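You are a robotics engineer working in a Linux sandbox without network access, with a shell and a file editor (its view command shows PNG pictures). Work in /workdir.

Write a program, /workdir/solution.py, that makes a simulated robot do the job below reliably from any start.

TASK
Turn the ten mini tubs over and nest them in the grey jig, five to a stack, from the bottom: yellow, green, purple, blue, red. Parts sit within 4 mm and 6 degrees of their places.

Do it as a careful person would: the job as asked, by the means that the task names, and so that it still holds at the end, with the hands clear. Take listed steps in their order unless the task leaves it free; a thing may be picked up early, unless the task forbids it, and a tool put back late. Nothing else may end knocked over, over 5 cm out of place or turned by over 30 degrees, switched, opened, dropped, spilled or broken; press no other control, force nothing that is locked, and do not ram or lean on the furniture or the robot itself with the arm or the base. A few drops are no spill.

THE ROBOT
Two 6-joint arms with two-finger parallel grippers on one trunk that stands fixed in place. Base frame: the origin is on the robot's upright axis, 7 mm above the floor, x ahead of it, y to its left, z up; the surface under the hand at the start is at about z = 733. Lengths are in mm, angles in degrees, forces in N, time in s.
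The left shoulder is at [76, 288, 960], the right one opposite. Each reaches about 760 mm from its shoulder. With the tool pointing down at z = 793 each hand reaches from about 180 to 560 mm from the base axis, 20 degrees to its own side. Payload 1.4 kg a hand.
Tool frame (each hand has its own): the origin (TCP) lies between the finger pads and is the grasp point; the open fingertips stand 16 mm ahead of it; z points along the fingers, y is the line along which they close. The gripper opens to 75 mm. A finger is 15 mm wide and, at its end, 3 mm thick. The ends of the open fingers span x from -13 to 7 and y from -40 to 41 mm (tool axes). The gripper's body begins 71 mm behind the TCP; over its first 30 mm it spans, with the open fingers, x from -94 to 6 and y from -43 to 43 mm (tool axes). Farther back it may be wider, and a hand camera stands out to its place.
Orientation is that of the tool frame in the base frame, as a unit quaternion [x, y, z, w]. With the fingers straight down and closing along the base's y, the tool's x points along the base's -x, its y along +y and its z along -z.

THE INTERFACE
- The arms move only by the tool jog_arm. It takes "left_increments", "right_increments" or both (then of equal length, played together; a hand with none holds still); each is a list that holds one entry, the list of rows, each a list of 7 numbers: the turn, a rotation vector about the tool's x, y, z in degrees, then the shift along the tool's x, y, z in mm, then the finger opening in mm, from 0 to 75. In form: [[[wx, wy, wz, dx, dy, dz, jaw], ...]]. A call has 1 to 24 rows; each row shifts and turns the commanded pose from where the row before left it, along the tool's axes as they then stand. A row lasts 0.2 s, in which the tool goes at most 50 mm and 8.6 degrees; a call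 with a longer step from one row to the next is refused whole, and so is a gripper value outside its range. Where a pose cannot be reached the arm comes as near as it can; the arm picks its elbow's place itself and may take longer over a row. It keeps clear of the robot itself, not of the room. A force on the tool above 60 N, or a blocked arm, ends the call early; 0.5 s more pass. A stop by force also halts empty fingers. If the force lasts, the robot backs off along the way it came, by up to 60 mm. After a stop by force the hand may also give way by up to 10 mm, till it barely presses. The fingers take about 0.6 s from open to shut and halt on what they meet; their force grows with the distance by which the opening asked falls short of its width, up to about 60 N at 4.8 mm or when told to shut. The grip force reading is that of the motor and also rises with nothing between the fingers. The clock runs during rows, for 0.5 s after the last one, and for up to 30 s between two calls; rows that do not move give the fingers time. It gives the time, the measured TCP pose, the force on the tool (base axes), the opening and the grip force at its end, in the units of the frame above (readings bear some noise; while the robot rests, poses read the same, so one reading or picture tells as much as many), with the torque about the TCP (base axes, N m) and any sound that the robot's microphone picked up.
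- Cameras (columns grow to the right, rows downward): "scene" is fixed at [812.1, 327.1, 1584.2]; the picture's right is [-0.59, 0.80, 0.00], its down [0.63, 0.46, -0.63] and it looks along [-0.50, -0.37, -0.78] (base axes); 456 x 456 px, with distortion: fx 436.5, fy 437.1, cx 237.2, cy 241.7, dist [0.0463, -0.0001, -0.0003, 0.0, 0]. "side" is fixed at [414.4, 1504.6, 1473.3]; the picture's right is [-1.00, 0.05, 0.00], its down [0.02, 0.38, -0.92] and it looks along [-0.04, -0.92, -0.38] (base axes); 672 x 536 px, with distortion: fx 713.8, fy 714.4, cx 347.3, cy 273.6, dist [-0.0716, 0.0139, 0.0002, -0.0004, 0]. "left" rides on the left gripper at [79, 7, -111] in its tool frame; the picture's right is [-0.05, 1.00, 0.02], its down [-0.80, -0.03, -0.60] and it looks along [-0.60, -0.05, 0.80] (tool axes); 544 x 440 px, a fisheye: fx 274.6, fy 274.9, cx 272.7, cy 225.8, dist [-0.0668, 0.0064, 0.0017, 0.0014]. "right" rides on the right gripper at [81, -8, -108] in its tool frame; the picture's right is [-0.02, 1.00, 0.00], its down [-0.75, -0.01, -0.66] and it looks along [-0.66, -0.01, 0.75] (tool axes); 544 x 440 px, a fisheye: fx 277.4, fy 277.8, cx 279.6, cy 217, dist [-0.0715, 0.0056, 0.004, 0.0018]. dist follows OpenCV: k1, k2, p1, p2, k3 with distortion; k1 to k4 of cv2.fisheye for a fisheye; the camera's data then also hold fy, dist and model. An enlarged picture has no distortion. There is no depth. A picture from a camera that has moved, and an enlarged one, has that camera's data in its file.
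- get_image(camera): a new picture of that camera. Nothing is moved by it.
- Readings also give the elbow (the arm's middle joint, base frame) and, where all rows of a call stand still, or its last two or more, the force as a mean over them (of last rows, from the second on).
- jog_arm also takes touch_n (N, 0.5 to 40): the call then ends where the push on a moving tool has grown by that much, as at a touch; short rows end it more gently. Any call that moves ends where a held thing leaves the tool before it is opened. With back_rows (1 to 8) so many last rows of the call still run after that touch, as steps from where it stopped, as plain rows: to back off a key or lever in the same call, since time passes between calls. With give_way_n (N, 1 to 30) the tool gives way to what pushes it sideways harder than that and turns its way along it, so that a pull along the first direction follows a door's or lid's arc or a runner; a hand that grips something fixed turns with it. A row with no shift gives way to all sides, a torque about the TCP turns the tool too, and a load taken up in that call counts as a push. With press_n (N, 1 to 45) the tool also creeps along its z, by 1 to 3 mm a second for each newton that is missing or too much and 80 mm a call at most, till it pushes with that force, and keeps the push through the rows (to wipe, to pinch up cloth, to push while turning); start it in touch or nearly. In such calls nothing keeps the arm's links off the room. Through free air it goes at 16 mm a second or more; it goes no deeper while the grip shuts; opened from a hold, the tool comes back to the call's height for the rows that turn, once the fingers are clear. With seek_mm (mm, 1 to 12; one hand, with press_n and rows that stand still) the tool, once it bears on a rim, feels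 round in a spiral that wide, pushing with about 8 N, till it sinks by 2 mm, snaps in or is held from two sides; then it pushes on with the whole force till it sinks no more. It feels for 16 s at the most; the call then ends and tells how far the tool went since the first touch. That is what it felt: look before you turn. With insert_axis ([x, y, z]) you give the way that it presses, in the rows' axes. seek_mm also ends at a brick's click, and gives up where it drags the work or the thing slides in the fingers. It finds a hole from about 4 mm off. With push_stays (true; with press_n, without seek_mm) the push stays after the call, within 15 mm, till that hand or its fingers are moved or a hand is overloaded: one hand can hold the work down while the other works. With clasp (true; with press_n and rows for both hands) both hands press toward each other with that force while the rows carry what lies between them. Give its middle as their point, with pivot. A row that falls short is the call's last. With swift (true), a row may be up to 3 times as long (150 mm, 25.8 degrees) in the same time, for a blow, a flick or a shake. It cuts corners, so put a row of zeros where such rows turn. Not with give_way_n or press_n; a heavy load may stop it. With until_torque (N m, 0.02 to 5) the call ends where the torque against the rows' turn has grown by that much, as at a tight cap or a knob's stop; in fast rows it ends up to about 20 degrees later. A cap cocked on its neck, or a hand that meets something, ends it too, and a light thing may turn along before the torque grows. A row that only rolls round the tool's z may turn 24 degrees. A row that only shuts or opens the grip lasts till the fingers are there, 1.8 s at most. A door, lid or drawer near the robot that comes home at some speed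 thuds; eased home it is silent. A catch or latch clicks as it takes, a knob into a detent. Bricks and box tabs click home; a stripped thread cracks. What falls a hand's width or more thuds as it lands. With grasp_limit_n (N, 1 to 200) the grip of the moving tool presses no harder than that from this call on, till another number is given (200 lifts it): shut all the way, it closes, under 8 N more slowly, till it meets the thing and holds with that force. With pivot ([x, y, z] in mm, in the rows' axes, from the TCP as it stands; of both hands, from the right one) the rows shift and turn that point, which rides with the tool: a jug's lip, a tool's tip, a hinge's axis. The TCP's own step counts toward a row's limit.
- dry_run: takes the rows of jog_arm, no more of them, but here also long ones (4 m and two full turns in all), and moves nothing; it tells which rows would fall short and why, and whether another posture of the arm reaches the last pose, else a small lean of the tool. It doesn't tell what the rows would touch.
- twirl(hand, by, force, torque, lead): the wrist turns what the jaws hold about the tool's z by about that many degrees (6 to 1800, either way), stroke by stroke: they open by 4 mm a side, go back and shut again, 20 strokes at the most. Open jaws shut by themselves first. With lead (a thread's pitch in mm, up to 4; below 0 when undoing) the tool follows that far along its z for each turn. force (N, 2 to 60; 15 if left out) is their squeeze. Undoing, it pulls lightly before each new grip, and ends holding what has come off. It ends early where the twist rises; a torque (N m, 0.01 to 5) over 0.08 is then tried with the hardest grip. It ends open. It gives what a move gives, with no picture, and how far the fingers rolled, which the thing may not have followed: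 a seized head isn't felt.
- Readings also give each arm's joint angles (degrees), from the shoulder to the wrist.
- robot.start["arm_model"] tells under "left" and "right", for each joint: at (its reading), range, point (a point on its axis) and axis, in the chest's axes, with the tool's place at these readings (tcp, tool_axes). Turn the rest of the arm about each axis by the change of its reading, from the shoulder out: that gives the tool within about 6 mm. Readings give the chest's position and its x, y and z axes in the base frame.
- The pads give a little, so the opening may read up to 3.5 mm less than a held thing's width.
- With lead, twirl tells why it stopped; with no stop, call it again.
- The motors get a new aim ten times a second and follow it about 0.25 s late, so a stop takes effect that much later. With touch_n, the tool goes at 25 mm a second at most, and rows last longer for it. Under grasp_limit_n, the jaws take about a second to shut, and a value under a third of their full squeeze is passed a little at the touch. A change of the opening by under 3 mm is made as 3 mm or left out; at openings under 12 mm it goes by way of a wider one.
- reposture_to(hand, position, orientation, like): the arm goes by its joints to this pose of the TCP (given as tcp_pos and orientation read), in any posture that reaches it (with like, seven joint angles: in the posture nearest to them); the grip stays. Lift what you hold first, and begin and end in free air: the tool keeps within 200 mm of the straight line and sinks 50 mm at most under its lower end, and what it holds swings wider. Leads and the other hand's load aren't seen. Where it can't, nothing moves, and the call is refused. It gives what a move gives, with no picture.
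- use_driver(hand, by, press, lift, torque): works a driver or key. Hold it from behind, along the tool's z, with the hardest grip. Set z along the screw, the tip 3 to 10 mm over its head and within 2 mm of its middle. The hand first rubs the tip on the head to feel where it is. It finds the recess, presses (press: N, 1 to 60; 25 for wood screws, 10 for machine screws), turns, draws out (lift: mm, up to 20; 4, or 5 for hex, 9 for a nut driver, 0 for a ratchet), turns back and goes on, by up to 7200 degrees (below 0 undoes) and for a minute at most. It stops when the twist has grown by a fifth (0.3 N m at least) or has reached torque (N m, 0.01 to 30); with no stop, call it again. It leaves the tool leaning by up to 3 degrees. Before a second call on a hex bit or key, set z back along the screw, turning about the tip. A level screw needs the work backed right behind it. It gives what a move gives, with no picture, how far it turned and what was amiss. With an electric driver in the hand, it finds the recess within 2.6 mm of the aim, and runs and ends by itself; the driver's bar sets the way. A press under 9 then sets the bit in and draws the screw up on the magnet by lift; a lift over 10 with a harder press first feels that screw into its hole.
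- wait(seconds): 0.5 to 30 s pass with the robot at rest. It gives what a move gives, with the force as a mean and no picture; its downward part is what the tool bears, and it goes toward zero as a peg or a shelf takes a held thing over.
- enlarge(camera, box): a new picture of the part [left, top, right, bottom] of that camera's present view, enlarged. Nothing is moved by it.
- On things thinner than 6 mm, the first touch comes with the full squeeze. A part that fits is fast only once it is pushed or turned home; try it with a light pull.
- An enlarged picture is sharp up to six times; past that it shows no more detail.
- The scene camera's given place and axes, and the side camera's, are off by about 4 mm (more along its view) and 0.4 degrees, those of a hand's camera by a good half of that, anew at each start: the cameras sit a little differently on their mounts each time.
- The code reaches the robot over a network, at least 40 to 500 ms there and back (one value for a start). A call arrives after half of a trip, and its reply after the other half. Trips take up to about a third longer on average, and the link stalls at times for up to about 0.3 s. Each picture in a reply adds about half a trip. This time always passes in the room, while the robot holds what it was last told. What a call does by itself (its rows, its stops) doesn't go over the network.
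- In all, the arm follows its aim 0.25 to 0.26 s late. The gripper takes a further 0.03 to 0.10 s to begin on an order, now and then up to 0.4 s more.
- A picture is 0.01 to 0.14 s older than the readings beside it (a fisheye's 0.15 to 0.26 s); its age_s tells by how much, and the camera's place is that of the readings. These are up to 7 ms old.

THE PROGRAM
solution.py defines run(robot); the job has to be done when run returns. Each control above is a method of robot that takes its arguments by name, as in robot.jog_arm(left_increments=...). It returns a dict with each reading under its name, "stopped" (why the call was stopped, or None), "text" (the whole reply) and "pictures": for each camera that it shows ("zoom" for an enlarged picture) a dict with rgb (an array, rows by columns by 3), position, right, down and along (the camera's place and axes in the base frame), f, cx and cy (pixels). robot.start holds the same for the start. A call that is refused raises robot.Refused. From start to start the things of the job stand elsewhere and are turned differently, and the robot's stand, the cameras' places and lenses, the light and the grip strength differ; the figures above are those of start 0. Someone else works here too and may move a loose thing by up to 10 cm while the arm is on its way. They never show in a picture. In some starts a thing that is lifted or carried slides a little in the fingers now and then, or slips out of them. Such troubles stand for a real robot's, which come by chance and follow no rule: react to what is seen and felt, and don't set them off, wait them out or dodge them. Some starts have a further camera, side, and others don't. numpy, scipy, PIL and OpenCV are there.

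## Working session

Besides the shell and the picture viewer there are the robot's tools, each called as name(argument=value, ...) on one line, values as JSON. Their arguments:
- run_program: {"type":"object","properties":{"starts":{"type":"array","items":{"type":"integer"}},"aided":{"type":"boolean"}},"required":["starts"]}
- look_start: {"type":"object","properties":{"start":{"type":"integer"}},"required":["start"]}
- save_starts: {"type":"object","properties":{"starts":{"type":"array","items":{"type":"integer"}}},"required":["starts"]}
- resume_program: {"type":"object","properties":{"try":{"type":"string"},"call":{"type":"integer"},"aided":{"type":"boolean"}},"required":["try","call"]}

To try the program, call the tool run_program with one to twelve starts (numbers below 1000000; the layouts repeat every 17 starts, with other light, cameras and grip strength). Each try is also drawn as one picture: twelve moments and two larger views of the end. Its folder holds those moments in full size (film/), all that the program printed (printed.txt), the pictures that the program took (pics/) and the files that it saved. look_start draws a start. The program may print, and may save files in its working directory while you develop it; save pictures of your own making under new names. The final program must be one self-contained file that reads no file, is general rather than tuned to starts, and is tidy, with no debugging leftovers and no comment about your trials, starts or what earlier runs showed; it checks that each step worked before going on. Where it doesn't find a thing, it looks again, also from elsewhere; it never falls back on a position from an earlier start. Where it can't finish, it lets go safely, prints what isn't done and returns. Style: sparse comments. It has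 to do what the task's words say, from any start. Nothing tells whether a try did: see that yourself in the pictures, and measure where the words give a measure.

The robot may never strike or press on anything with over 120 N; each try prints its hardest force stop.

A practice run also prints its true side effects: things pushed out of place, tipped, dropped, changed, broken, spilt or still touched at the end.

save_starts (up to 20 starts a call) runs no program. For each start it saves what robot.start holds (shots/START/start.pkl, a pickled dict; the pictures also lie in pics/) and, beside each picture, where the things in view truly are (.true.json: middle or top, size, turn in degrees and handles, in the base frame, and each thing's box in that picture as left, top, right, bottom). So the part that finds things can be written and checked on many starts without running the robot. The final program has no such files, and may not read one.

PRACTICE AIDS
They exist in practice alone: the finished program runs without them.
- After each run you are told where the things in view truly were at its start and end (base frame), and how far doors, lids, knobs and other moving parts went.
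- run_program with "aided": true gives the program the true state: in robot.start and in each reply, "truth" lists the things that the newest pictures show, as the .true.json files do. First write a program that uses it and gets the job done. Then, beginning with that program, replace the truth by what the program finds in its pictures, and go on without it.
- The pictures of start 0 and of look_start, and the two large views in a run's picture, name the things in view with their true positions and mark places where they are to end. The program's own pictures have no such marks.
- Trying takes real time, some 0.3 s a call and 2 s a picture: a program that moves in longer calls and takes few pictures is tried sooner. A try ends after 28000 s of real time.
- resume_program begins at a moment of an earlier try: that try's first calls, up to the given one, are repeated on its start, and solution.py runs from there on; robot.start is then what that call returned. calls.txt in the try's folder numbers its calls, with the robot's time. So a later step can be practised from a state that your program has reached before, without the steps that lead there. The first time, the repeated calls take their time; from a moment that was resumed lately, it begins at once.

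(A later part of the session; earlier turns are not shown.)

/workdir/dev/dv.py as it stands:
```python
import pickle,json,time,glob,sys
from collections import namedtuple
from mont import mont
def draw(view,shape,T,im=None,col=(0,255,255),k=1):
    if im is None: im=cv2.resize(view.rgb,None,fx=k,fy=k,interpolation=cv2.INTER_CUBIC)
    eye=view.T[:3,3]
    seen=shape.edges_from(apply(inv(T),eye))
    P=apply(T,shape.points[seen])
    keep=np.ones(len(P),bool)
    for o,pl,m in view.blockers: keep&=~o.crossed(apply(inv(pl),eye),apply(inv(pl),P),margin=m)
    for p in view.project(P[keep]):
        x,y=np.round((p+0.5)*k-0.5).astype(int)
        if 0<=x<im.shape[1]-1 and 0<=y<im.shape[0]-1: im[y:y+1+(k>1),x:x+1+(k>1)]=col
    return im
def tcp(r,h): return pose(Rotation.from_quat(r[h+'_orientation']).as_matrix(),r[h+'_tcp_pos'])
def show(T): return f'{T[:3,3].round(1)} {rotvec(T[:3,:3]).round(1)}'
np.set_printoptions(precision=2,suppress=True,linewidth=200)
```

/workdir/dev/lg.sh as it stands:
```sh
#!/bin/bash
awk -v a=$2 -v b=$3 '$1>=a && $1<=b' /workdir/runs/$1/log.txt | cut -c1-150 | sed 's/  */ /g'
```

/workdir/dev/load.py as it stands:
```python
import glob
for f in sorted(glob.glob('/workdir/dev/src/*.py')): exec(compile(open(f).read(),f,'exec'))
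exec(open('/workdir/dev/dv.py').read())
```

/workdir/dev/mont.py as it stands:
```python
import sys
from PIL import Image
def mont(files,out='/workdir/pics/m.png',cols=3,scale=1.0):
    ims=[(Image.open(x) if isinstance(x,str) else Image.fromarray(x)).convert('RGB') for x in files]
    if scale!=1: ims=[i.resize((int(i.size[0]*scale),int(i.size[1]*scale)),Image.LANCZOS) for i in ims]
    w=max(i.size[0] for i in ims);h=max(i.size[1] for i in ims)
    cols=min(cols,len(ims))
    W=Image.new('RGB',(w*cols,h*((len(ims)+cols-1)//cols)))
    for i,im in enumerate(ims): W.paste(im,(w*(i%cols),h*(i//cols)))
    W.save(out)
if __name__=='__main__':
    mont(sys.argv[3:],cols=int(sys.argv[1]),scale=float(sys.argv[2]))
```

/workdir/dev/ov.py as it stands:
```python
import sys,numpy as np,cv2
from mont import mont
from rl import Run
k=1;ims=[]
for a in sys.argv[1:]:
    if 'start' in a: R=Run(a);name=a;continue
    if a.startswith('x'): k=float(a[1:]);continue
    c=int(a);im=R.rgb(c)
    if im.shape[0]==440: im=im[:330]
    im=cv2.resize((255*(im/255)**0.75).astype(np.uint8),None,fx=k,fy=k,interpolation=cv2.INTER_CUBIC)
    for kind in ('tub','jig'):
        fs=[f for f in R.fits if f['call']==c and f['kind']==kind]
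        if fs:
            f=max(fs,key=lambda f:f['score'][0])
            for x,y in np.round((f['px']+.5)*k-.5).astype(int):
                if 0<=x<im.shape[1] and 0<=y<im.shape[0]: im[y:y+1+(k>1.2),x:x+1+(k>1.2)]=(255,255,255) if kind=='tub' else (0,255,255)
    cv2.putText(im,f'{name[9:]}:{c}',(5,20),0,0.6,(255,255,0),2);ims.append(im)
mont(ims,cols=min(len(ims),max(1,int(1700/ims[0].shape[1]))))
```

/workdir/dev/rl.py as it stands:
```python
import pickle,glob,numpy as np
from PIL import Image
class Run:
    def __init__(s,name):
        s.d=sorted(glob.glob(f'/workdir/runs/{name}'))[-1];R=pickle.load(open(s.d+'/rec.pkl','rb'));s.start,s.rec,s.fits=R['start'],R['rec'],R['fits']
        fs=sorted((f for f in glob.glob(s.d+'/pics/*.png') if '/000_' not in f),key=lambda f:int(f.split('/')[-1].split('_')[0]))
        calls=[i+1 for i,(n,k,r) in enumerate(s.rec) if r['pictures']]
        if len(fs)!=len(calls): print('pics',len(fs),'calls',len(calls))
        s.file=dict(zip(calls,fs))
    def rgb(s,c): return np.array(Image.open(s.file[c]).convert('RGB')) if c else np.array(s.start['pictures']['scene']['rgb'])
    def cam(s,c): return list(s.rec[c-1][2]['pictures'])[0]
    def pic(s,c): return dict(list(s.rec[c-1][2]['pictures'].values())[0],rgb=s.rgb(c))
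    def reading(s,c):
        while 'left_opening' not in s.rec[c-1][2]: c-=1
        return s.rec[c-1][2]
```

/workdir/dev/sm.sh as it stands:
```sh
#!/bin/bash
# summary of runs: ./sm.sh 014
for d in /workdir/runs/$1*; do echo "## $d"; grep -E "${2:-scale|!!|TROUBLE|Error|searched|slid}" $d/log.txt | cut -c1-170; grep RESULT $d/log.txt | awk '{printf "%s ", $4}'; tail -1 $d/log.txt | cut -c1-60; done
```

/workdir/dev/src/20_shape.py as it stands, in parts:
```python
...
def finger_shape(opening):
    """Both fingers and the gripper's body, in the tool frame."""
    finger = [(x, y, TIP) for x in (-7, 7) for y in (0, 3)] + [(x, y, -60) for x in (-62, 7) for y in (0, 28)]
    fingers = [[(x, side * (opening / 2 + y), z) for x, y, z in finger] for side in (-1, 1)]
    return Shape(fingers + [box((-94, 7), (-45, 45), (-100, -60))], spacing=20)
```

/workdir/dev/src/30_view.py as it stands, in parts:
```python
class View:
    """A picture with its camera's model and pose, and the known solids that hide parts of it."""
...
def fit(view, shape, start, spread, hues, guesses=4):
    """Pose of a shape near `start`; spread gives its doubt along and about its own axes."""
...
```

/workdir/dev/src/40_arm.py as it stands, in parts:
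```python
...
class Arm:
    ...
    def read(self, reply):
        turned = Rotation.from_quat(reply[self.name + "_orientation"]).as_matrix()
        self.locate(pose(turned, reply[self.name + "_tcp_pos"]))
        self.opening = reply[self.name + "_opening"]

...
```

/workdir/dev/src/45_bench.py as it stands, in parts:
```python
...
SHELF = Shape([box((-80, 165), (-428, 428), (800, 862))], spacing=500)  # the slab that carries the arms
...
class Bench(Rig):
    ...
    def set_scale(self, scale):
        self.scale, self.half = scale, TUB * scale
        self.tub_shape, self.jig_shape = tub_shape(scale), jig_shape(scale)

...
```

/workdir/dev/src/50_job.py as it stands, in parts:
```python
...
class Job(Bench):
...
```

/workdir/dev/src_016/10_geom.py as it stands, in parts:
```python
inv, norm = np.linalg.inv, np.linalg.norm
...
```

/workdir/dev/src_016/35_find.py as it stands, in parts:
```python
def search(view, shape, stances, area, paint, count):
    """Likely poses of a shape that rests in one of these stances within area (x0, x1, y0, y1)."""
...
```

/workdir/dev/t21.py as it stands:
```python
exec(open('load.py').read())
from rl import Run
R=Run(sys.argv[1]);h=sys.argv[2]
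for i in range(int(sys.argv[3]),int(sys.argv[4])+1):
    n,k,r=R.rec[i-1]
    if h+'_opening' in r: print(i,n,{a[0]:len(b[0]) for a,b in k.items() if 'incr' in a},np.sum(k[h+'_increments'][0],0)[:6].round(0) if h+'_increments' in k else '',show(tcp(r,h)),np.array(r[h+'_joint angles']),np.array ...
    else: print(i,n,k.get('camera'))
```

```bash
cd /workdir/dev && cp -r src src_018 && ./sm.sh 018 | sed 's/  */ /g'
```

```text
## /workdir/runs/018_start0
 5 t5 scale 1.001 jig 0.506 [405.9 -80.1 739.6][0.0 -0.0 -7.3]
 29 t84 slid [3.0 -2.8 4.0][3.1 1.7 -1.6]
 47 t118 slid [-4.8 0.2 2.5][-0.7 2.9 -0.3]
 59 t148 slid [2.4 -1.7 -0.5][-7.0 1.3 -0.3]
 75 t183 TROUBLE a green tub could not be gripped where it lay
 95 t226 slid [-5.1 2.5 -0.4][-5.5 -5.2 -0.3]
107 t255 slid [1.8 3.3 0.9][-3.1 0.7 -0.1]
124 t289 slid [5.2 -0.3 0.9][-1.0 -7.1 -0.0]
136 t319 slid [0.9 -4.1 -0.6][3.5 -0.0 -1.0]
165 t383 slid [4.7 -2.0 2.4][-4.4 0.8 -0.3]
194 t446 slid [4.6 1.2 1.9][2.3 -0.8 0.8]
211 t482 slid [5.1 0.8 0.2][-0.0 -17.0 1.3]
242 t548 slid [0.6 -1.2 0.8][3.2 -2.3 0.3]
254 t578 slid [2.6 -3.9 2.5][1.9 0.9 0.2]
265 t602 TROUBLE a red tub is not where it was expected
280 t640 TROUBLE a red tub could not be gripped where it lay
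313 t714 slid [3.3 2.4 2.2][-3.3 0.7 0.4]
333 t755 slid [5.9 -0.5 8.7][0.5 -12.1 1.6]
345 t784 slid [7.9 -1.7 7.0][-1.3 0.2 0.2]
0 0 1 1 2 2 3 3 4 4 354 t802 RESULT 4 [-1.2 1.2 -1.6][-0.2 -0.3 0.5]
## /workdir/runs/018_start14
 5 t6 scale 0.939 jig 0.521 [462.2 -82.6 741.1][0.0 -0.0 -13.8]
 17 t52 slid [1.8 -0.3 2.5][-1.4 -5.3 -0.7]
 29 t82 slid [11.6 7.1 5.3][1.6 -1.2 1.3]
 31 t85 slid [2.1 2.6 1.7][0.9 0.2 -1.3]
 53 t117 slid [1.6 -0.8 0.2][3.2 -2.2 -0.1]
 65 t144 slid [3.3 1.7 3.8][-5.2 1.9 3.4]
 89 t183 slid [0.6 -0.5 2.7][-1.7 -5.4 0.1]
103 t211 slid [1.1 2.9 -1.3][-9.2 1.9 1.8]
120 t240 !! jog_arm ['heard: thud', 'stopped in row 9 (left hand): the held thing left the tool; the commanded pose is now the measured one']
122 t242 TROUBLE stopped in row 9 (left hand): the held thing left the tool; the commanded pose is now the measured one
148 t291 TROUBLE the fingers did not close properly on a green tub
174 t344 TROUBLE a green tub is not where it was expected
192 t388 TROUBLE a green tub could not be gripped where it lay
225 t452 slid [3.3 -4.0 2.5][3.8 1.5 -0.3]
242 t483 slid [-9.7 -1.7 8.5][-0.7 -4.4 -1.3]
257 t512 slid [5.0 1.9 4.0][-4.7 1.3 3.1]
277 t546 slid [-5.3 2.0 11.4][1.5 1.0 0.5]
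291 t575 slid [4.7 -2.9 5.3][3.0 2.0 -2.0]
310 t606 slid [10.2 1.8 10.2][0.1 -12.8 2.7]
322 t633 slid [8.7 -0.5 6.9][-1.4 -0.2 0.0]
340 t664 slid [0.4 -0.3 4.9][-1.2 -0.8 0.3]
352 t691 slid [2.5 -5.8 2.9][1.8 1.3 -0.7]
372 t726 slid [-1.2 0.6 3.8][-2.1 -2.4 -1.0]
384 t753 slid [9.5 3.0 6.5][1.7 0.3 -0.6]
415 t812 slid [4.3 1.2 3.1][-8.6 2.1 3.5]
0 0 1 1 2 2 3 3 4 4 421 t822 RESULT 4 [0.4 2.0 1.0][-0.5 0.0 0.4]
## /workdir/runs/018_start2
 5 t5 scale 0.978 jig 0.503 [574.5 -112.9 740.0][0.0 0.0 -12.2]
 20 t59 slid [0.1 0.0 10.6][-0.2 13.7 -0.3]
 32 t87 slid [4.1 1.7 3.1][4.0 1.6 -1.6]
 34 t90 slid [2.0 2.5 1.6][1.2 -0.1 -1.1]
 95 t217 slid [-1.0 7.8 -0.6][-0.8 0.3 0.8]
126 t279 slid [0.6 -3.9 -1.3][3.6 0.1 -0.8]
136 t297 TROUBLE a purple tub is not where it was expected
156 t337 slid [-3.5 0.2 2.5][-0.9 -0.6 -1.3]
199 t427 slid [5.9 2.5 5.2][3.8 1.1 -2.1]
229 t489 slid [-0.1 6.9 -0.4][0.1 -0.4 -1.0]
249 t524 slid [0.3 -0.2 10.2][-0.3 13.6 -0.3]
281 t590 slid [4.2 -0.1 -1.1][0.0 -6.3 1.3]
295 t622 slid [5.9 2.9 5.0][4.2 1.0 -2.0]
312 t655 slid [3.8 -0.0 -0.3][-1.2 -3.5 0.4]
324 t683 slid [0.1 5.8 1.0][0.8 0.8 -1.2]
0 0 1 1 2 2 3 3 4 4 332 t697 RESULT 4 [1.2 -0.4 2.0][0.5 0.2 0.4]
## /workdir/runs/018_start3
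 5 t5 scale 1.007 jig 0.509 [553.4 20.7 740.7][0.0 -0.0 -0.2]
 16 t47 slid [-5.0 -0.3 0.3][0.1 0.2 0.1]
 35 t81 slid [-2.4 -2.4 -1.7][-0.8 0.3 1.1]
243 t474 slid [-2.9 -1.2 -3.8][1.2 -0.0 0.6]
0 0 1 1 2 2 3 3 4 4 311 t603 RESULT 4 [0.7 1.9 2.9][-0.6 -0.0 0.8]
```

View /workdir/runs/018_start14/film.png

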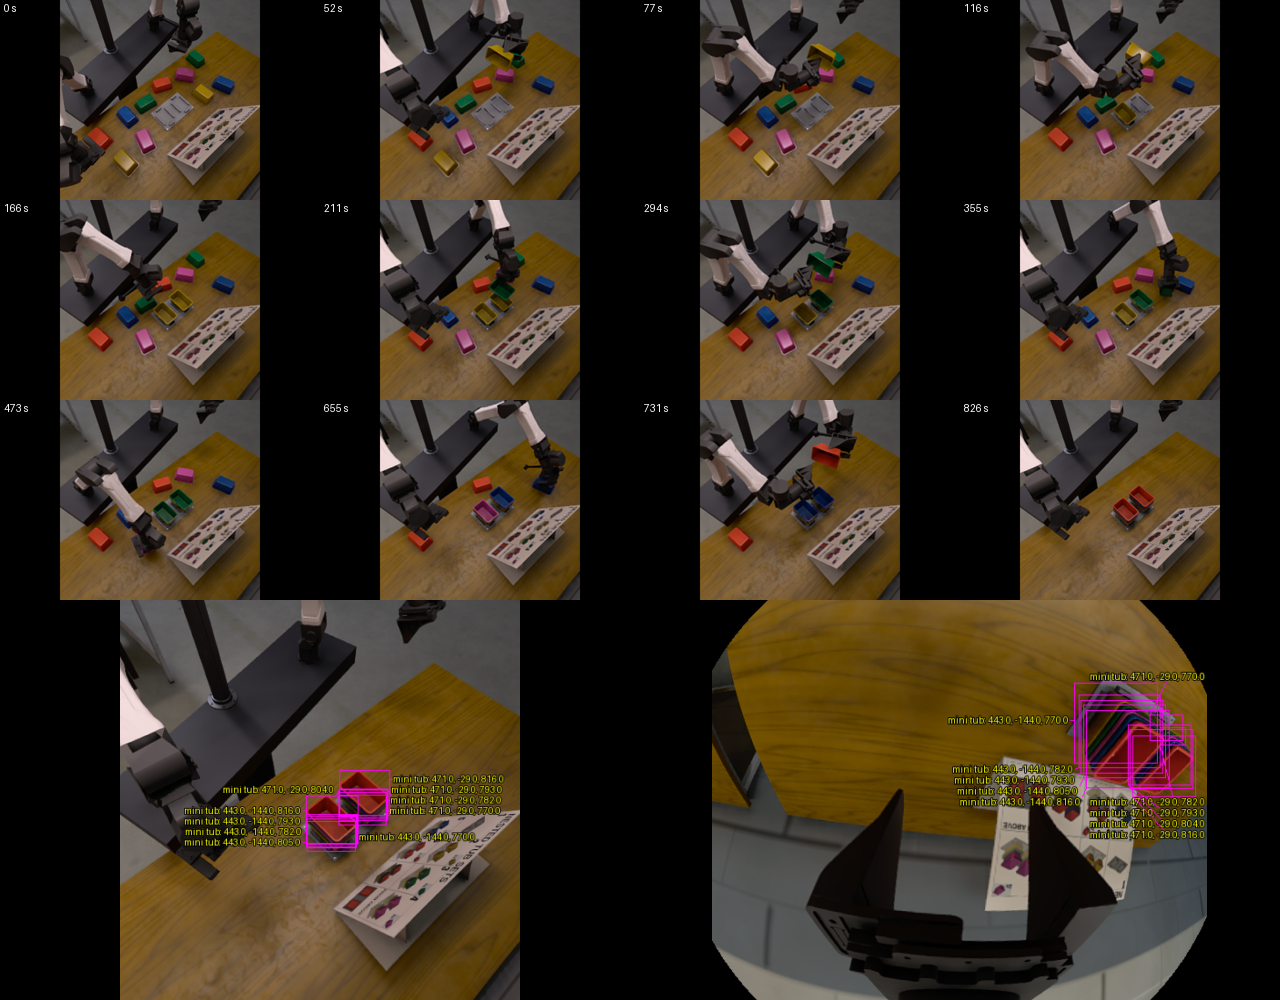

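```bash
cd /workdir/dev && ./lg.sh 018_start0 262 265 | tail -7; echo; ./lg.sh 018_start2 134 136 | tail -5; echo; ./lg.sh 018_start14 112 174 | grep -v -E "align|skew"; python3 t21.py 018_start14 left 117 120;  python3 ov.py 018_start0 263 265 018_start2 136 018_start14 174 2>&1 | tail -1
```

```text
263 t599 fit approach tub 0.739 0.876 1 [6.8 9.4 0.4][-2.2 3.7 -0.8]
265 t602 fit take tub 0.0208 0.0936 1 [-5.7 1.7 5.3][0.6 -1.5 -0.2]
265 t602 fit take tub 0.168 0.254 0.933 [16.7 15.6 -1.5][-6.8 0.8 2.6]
265 t602 TROUBLE a red tub is not where it was expected

134 t294 fit approach tub 0.753 0.894 0.707 [6.7 -5.2 -0.3][-1.3 3.8 0.0]
136 t297 fit take tub 0.117 0.228 0.806 [3.0 7.4 3.2][-0.8 -1.0 -0.3]
136 t297 fit take tub 0.147 0.288 0.846 [1.8 8.4 1.0][-1.9 -3.6 1.4]
136 t297 TROUBLE a purple tub is not where it was expected

113 t229 fit take tub 0.67 0.853 1 [-5.9 3.5 -4.2][0.3 0.0 -0.1]
113 t229 outside [-6.4 3.9 4.3][0.3 -0.1 -0.0]
115 t231 fit take tub 0.7 0.838 1 [0.6 -0.8 -1.9][1.0 0.1 -0.5]
115 t231 outside [0.0 -0.9 2.1][1.1 0.2 0.4]
117 t235 gripped 55.9 60.9
118 t235 fit take tub 0.4 0.558 0.874 [-1.2 4.2 2.1][-2.4 -0.2 1.6]
118 t235 fit take tub 0.409 0.644 0.843 [2.5 2.2 11.0][-1.9 0.8 1.2]
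118 t235 taken [4.0 2.8 10.5][-2.0 0.8 1.3]
119 t237 meeting [-0.1 0.5 0.4 0.5 -0.9 0.1] 10.68
120 t240 !! jog_arm ['heard: thud', 'stopped in row 9 (left hand): the held thing left the tool; the commanded pose is now the measured one']
122 t242 TROUBLE stopped in row 9 (left hand): the held thing left the tool; the commanded pose is now the measured one
125 t245 ===== green
130 t250 green 0.711 [439.5 276.0 759.4][-42.4 173.2 0.9] TAKEN
130 t250 green 0.262 [459.5 -22.5 782.3][-47.0 58.5 62.2] rejected
130 t250 plan left -30.95 [0.5 0.0 -19.3][0.0 -20.0 0.0] None tub [439.5 276.0 759.4][-42.4 173.2 0.9]
133 t259 fit approach tub 0.638 0.839 1 [1.9 -9.1 -3.1][1.6 -0.2 1.3]
135 t262 fit take tub 0.647 0.835 1 [3.6 -0.4 -0.6][1.1 0.0 0.6]
135 t262 outside [-4.2 0.1 2.4][-1.3 0.1 -0.1]
137 t266 gripped 57 60.9
138 t266 fit take tub 0.458 0.608 0.872 [-0.5 -2.3 5.4][0.4 -8.3 2.2]
138 t266 taken [-2.7 -1.9 4.2][0.8 -9.6 1.4]
139 t268 meeting [-0.0 -0.5 0.4 0.3 -1.0 0.0] 10.98
142 t274 fit see_load tub 0.434 0.63 0.85 [0.2 -0.5 1.0][-0.8 -2.3 0.2]
142 t274 fit see_load tub 0.438 0.628 0.85 [0.1 -0.6 1.0][-1.0 -2.3 0.4]
144 t280 fit hand_over tub 0.481 0.685 1 [-20.9 -3.2 -41.8][-0.9 9.6 0.9]
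146 t282 fit take tub 0.359 0.5 0.87 [-4.0 -7.7 7.6][1.6 -2.1 0.7]
146 t282 fit take tub 0.473 0.633 0.854 [-2.1 -7.0 14.4][-0.2 1.4 -0.2]
146 t282 outside [5.4 -8.0 10.0][0.2 1.6 0.1]
148 t291 gripped 10 5.822
148 t291 TROUBLE the fingers did not close properly on a green tub
151 t296 put down 25.94 [555.9 104.1 776.3][14.2 165.1 -1.1] 16.85
156 t312 ===== green
161 t318 green 0.884 [562.5 106.6 757.3][0.0 178.1 -1.3] TAKEN
161 t318 green 0.254 [516.2 31.2 769.7][-2.6 -109.2 -141.8] rejected
161 t318 plan left -16.88 [0.5 0.0 -19.3][0.0 -20.0 0.0] None tub [562.5 106.6 757.3][0.0 178.1 -1.3]
164 t328 fit approach tub 0.669 0.852 1 [2.5 -12.1 -8.2][1.4 -0.9 2.6]
166 t330 fit take tub 0.0786 0.16 1 [-4.9 0.7 -1.2][-0.7 -2.1 0.3]
166 t330 fit take tub 0.409 0.533 0.946 [-6.2 18.6 1.2][-6.1 2.6 -0.6]
166 t330 outside [4.5 -12.4 -4.4][6.3 -1.2 -2.6]
168 t332 fit take tub 0.448 0.564 1 [4.2 0.3 4.2][-0.2 -0.9 -0.2]
168 t332 outside [-10.1 -0.2 -4.9][0.3 0.4 0.2]
170 t337 gripped 60.7 60.9
171 t337 fit take tub 0.302 0.391 0.935 [8.1 -0.3 1.0][7.2 4.6 1.3]
171 t337 fit take tub 0.351 0.483 0.874 [-6.4 1.1 -1.8][7.8 17.1 6.1]
171 t337 taken [-7.8 1.5 -6.5][7.8 16.8 6.0]
172 t339 meeting [-0.0 0.2 0.1 -0.1 -1.1 0.2] 16
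174 t344 fit see_load tub 0.327 0.448 0.878 [-0.2 0.4 0.2][-0.7 -0.2 -0.3]
174 t344 fit see_load tub 0.329 0.426 0.872 [0.2 0.2 1.2][-0.6 -1.6 -0.7]
174 t344 TROUBLE a green tub is not where it was expected
117 jog_arm {'l': 3} [0. 0. 0. 0. 0. 0.] [388.4 309.9 782. ] [ 25.4 165.2  -2.5] [ -1.3  25.4   0.  121.4  20.8  86.2 -18.3] [ 0. -1.  1.] 55.9
118 get_image left
119 jog_arm {'l': 5} [ -1.  -2.   0. -28.   5. -78.] [388.9 309.9 839.9] [ 25.4 165.2  -2.4] [ -1.3  17.7   0.  116.4  33.4  86.2 -18.3] [ 0.  0. -4.] 55.1
120 jog_arm {'l': 24} [  76.   -5.  -70.   -5. -280.    1.] [457.8 243.6 937.1] [ -1.1 149.2 -22.6] [  1.1  11.6   0.  105.5  32.5  74.7   6.2] [-2.  0.  2.] 28.1
```

```bash
cd /workdir/dev && python3 ov.py 018_start14 115 118 138 142 144 146 164 166 168 171 174 018_start0 265 2>&1 | tail -1
```

```text
(no output)
```

View /workdir/pics/m.png

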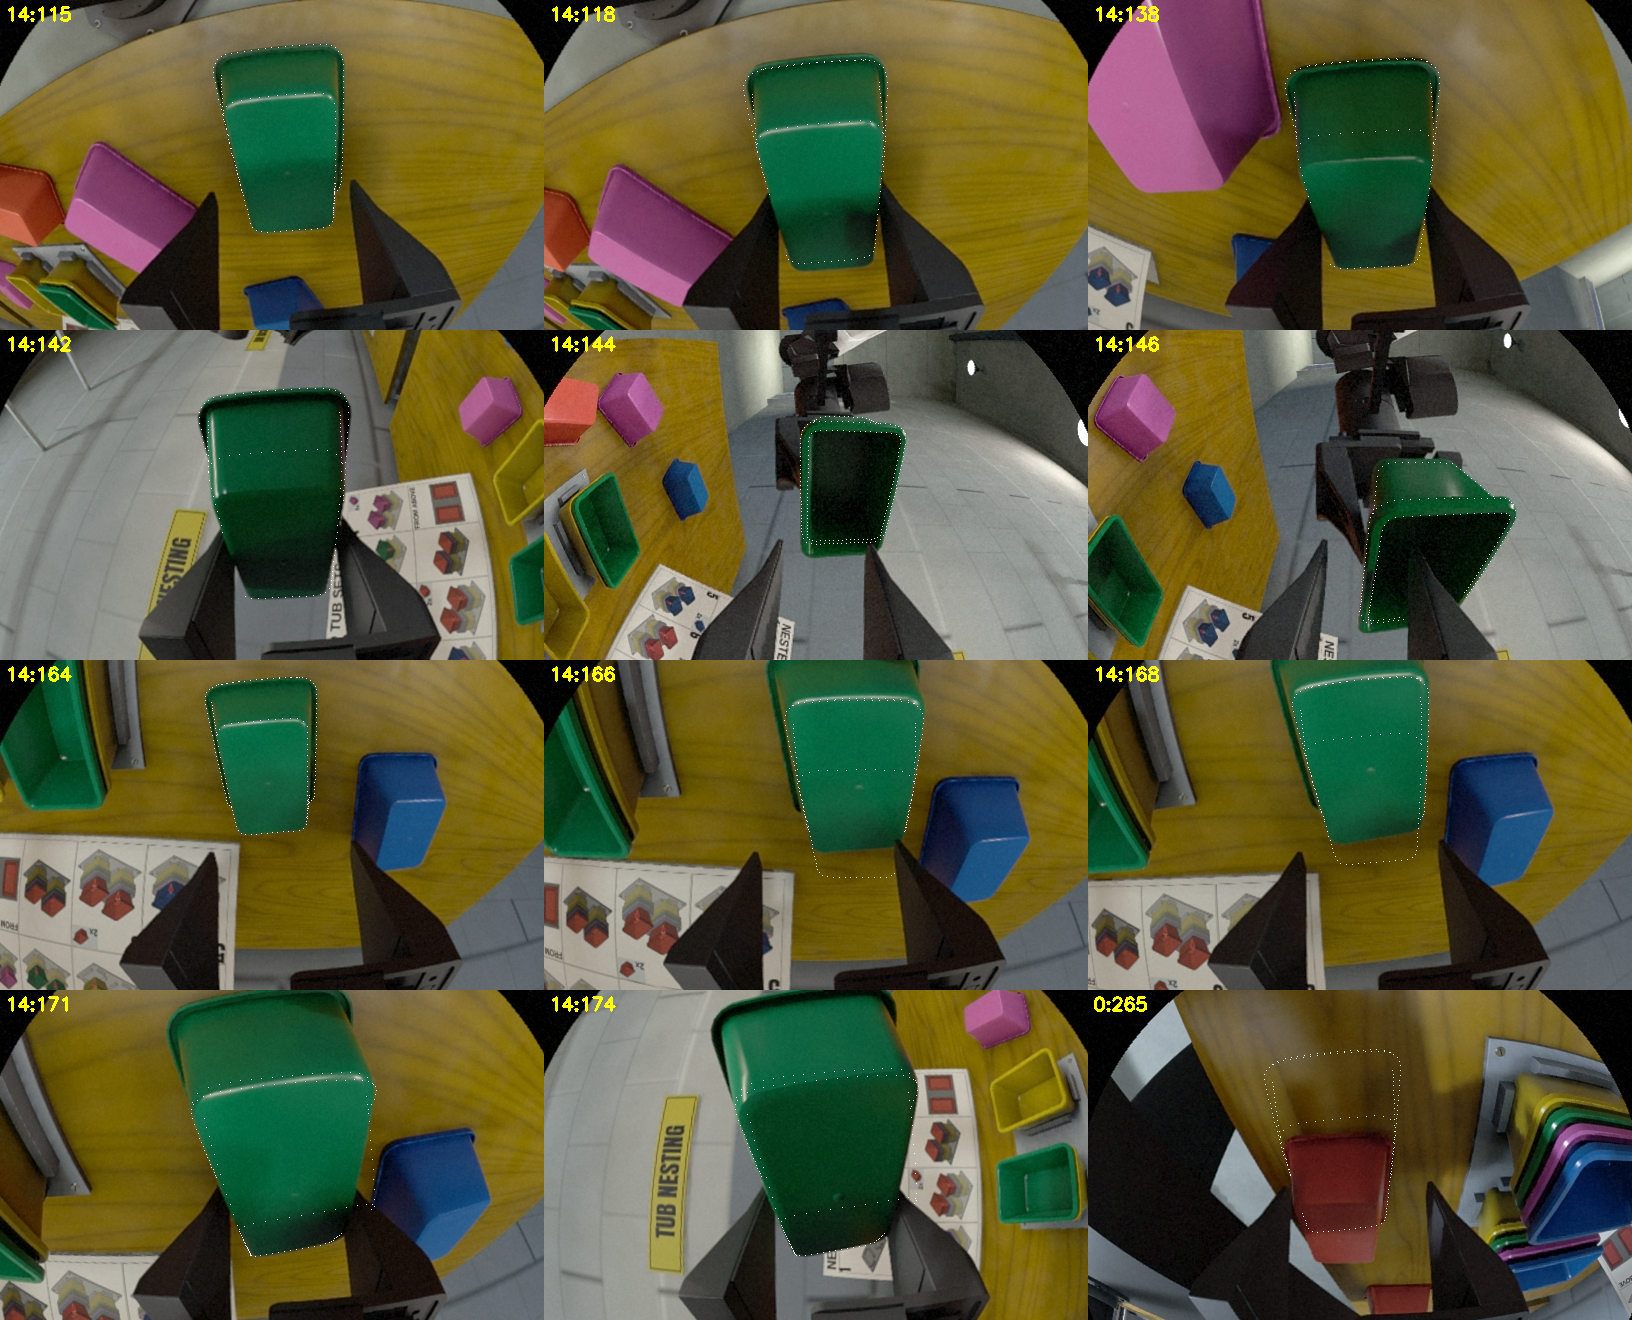

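```bash
cd /workdir/dev && python3 t21.py 018_start14 left 110 119 | sed 's/  */ /g'; python3 t21.py 018_start14 left 134 141 | sed 's/  */ /g'; for s in 0 2 3 14; do echo $s; grep -E "gripped [0-9]{2}\.?[0-9]* [567]|taken" ../runs/018_start$s/log.txt | grep -A1 gripped | grep -v "^--" | paste - - | awk '{print $4,$5,$9,$10,$11,$12,$13}' | tr '\n' '|'; echo; done
```

```text
110 jog_arm {'l': 19} [-15. 16. 5. 137. 261. -22.] [389.8 324.4 869.6] [ 24.7 168. -0.7] [ -2.9 17.1 0. 109.6 43.3 87.5 -19.4] [0. 0. 2.] 74.7
111 get_image left
112 jog_arm {'l': 10} [ 4. -3. 1. 1. -20. 59.] [395.9 311. 811.9] [ 25.9 165.3 -4.4] [ -2. 22.8 0. 116.6 28.7 84.7 -19.3] [0. 1. 2.] 74.7
113 get_image left
114 jog_arm {'l': 4} [ -3. -2. -0. -2. 2. -18.] [388.1 308.3 814.3] [ 25.9 165.4 -4. ] [ -1.5 21.1 0. 118.5 28.6 85. -18.9] [ 3. 1. -2.] 74.7
115 get_image left
116 jog_arm {'l': 9} [-0. 2. -1. 16. -2. 44.] [388.2 310. 782.6] [ 25.2 165.2 -3. ] [ -1.5 25.3 0. 121.4 20.9 85.7 -18.4] [-0. 1. 2.] 74.7
117 jog_arm {'l': 3} [0. 0. 0. 0. 0. 0.] [388.4 309.9 782. ] [ 25.4 165.2 -2.5] [ -1.3 25.4 0. 121.4 20.8 86.2 -18.3] [ 0. -1. 1.] 55.9
118 get_image left
119 jog_arm {'l': 5} [ -1. -2. 0. -28. 5. -78.] [388.9 309.9 839.9] [ 25.4 165.2 -2.4] [ -1.3 17.7 0. 116.4 33.4 86.2 -18.3] [ 0. 0. -4.] 55.1
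134 jog_arm {'l': 9} [ 4. 1. 3. 30. -14. 47.] [440.4 267.9 815.4] [-36.2 154.3 5. ] [ 6. 24.6 0. 113.9 22.1 100.2 30.6] [-0. 1. 3.] 75.1
135 get_image left
136 jog_arm {'l': 10} [ 1. -0. 0. 16. 0. 29.] [436.8 264.6 781.9] [-35.8 154. 3.4] [ 6.1 28.3 0. 118. 13.6 99.3 30.6] [1. 1. 2.] 75.1
137 jog_arm {'l': 3} [0. 0. 0. 0. 0. 0.] [435.7 264.1 780.4] [-35.4 154. 3.1] [ 6.1 28.3 0. 118.4 13.1 99.1 30.4] [1. 1. 2.] 57.0
138 get_image left
139 jog_arm {'l': 5} [ 1. -2. -0. -40. -11. -74.] [435.3 263.4 838.4] [-35.3 154.2 3.1] [ 6.2 20.6 0. 113.8 25.6 99.1 30.4] [-0. -0. -2.] 56.6
140 jog_arm {'l': 24} [ 85. 39. -39. 150. -291. -34.] [ 419.7 -3.6 1069.8] [ -18.6 111.5 -129.9] [ 20.4 24.9 0. 122.7 -71.6 35.7 105.8] [ 1. -0. 1.] 56.6
141 jog_arm {'l': 1} [0. 0. 0. 0. 0. 0.] [ 419.6 -3.6 1069.7] [ -18.5 111.6 -130. ] [ 20.4 24.9 0. 122.7 -71.6 35.7 105.8] [-1. 0. 2.] 56.6
0
60.7 64.46 [-4.4 -4.2 0.9][0.7 -7.6 0.7]|63 64.46 [4.7 -4.2 0.8][0.7 8.1 -1.3]|62.4 64.46 [-0.9 3.8 7.0][-0.7 2.0 -0.1]|60.1 64.46 [-4.7 -4.4 2.6][1.3 -2.6 0.9]|62.6 64.46 [1.3 -4.2 2.4][0.8 7.7 -1.3]|59.8 64.46 [-1.4 -4.3 1.7][1.0 -7.6 1.4]|63.2 64.46 [2.1 -3.7 6.4][2.2 1.5 -0.0]|60.1 64.46 [-5.1 -4.2 3.6][0.6 -2.7 1.0]|62.4 64.46 [-0.2 4.5 3.1][-0.5 -6.3 -0.7]|62.4 64.46 [3.5 -4.2 5.6][1.7 2.6 -1.4]|
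2
59.8 63.16 [2.9 2.0 4.6][-0.4 1.6 0.5]|62.3 63.16 [-7.3 -2.1 0.4][0.4 -2.1 0.2]|62.6 63.16 [-3.3 -3.5 -0.9][0.4 -4.5 1.6]|60.2 63.16 [0.4 2.6 3.8][-0.1 4.6 1.1]|61.6 63.16 [-4.9 -3.0 2.4][-0.2 -3.5 0.8]|59.6 63.16 [-3.5 2.5 4.2][-0.8 7.4 1.3]|62.4 63.16 [3.4 3.0 -0.6][-0.4 5.5 0.9]|60.1 63.16 [-0.4 -1.5 4.0][1.0 -1.4 0.1]|60.8 63.16 [-3.9 -2.9 1.2][1.9 -1.8 1.1]|61 63.16 [3.7 3.0 3.6][-0.5 2.3 0.6]|
3
67.5 64.82 [-1.9 -4.0 -4.1][-0.1 0.2 -0.0]|67.1 64.82 [-0.3 -1.4 -0.9][-0.0 0.7 -0.1]|67.3 64.82 [1.9 1.3 -0.8][0.5 0.3 -0.3]|66 64.82 [-1.1 -4.3 -0.1][-0.3 -0.7 -0.4]|66 64.82 [1.3 1.3 2.1][0.4 0.5 -0.0]|64.9 64.82 [-0.5 3.8 1.3][0.2 1.4 -0.1]|67.1 64.82 [-2.1 -1.2 -1.0][0.7 -0.9 -1.2]|66.7 64.82 [0.2 -4.0 -1.3][0.3 -1.2 0.0]|65.6 64.82 [-0.4 -3.9 0.3][-0.4 -0.2 0.1]|66.9 64.82 [1.8 1.4 -0.8][0.1 -0.1 0.1]|
14
55.9 60.9 [5.3 3.3 5.7][-0.7 4.8 1.2]|56.6 60.9 [3.2 -1.4 10.4][1.2 -2.2 -0.2]|56.6 60.9 [0.4 1.8 7.6][-1.4 -7.3 -1.3]|55.9 60.9 [4.0 2.8 10.5][-2.0 0.8 1.3]|57 60.9 [-2.7 -1.9 4.2][0.8 -9.6 1.4]|10 5.822 60.7 60.9   |[-7.8 1.5 207 t416 gripped 56.2 60.9|[1.4 2.3 237 t475 gripped 57 60.9|[-1.4 -3.6 273 t538 gripped 56.2 60.9|[-1.5 -5.2 305 t598 gripped 58.5 60.9|[-0.7 -2.2 336 t656 gripped 55.1 60.9|[-1.2 -2.8 367 t717 gripped 56.2 60.9|[-5.6 -3.4 396 t775 gripped 57.4 60.9|[-1.4 3.0     |
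```

```bash
cd /workdir/dev && cat > vw.py <<'E'
exec(open('load.py').read())
from rl import Run
import re
def note(*a):pass
class Case:
    def __init__(s,name):
        s.R=R=Run(name);s.L=open(R.d+'/log.txt').read()
        class Rb: start=R.start
        s.j=Job(Rb);s.j.set_scale(float(re.search(r'scale ([\d.]+)',s.L)[1]))
    def view(s,c):
        R=s.R;cam=R.cam(c);v=View(cam,{'pictures':{cam:R.pic(c)}})
        if cam!='scene':
            s.arm=arm=s.j.arms[cam=='right'];s.tool=v.T@inv(arm.mount);s.opening=R.reading(c)[cam+'_opening']
            v.blockers=[(finger_shape(s.opening),s.tool,2.),(SHELF,np.eye(4),0.)]
        return v
    def fits(s,c,kind='tub'): return [f for f in s.R.fits if f['call']==c and f['kind']==kind]
    def colour(s,c): return [m[1] for m in re.findall(r'(\d+) t\d+ ===== (\w+)',s.L) if int(m[0])<c][-1]
E
cat > t25.py <<'E'
from vw import *
C=Case('018_start14');ims=[]
for c in (115,118,135,138):
    v=C.view(c);f=C.fits(c)[0]
    a=fit(v,C.j.tub_shape,f['start'],(4,4,4,1,1,1),f['hue'],40);b=fit(v,C.j.tub_shape,f['start'],(10,6,10,4,8,4),f['hue'],60)
    for F in(a,b): print(c,np.round(F[1:],2),show(inv(f['start'])@F.T))
    for T in (f['start'],a.T,b.T): ims.append(draw(v,C.j.tub_shape,T,k=2,col=(255,255,255))[60:580,300:800])
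mont(ims,cols=3)
E
python3 t25.py
```

```text
115 [0.7  0.84 1.  ] [ 0.6 -0.8 -2. ] [ 0.9  0.1 -0.4]
115 [0.7  0.84 1.  ] [ 0.6 -0.8 -1.9] [ 0.9  0.1 -0.5]
118 [0.45 0.6  0.86] [-3.4  5.1  0.8] [-1.  -0.  -0.2]
118 [0.49 0.68 0.88] [-0.4  2.1 11.7] [-2.5 -2.9  0.9]
135 [0.65 0.84 1.  ] [ 3.6 -0.4 -0.6] [1.  0.  0.6]
135 [0.65 0.83 1.  ] [ 3.6 -0.4 -0.6] [1.1 0.  0.6]
138 [0.46 0.55 0.93] [ 1.4  1.3 -0.3] [-1.2 -0.3  1.2]
138 [0.49 0.64 0.88] [-0.5 -2.1  5.9] [ 1.  -9.4  1.7]
```

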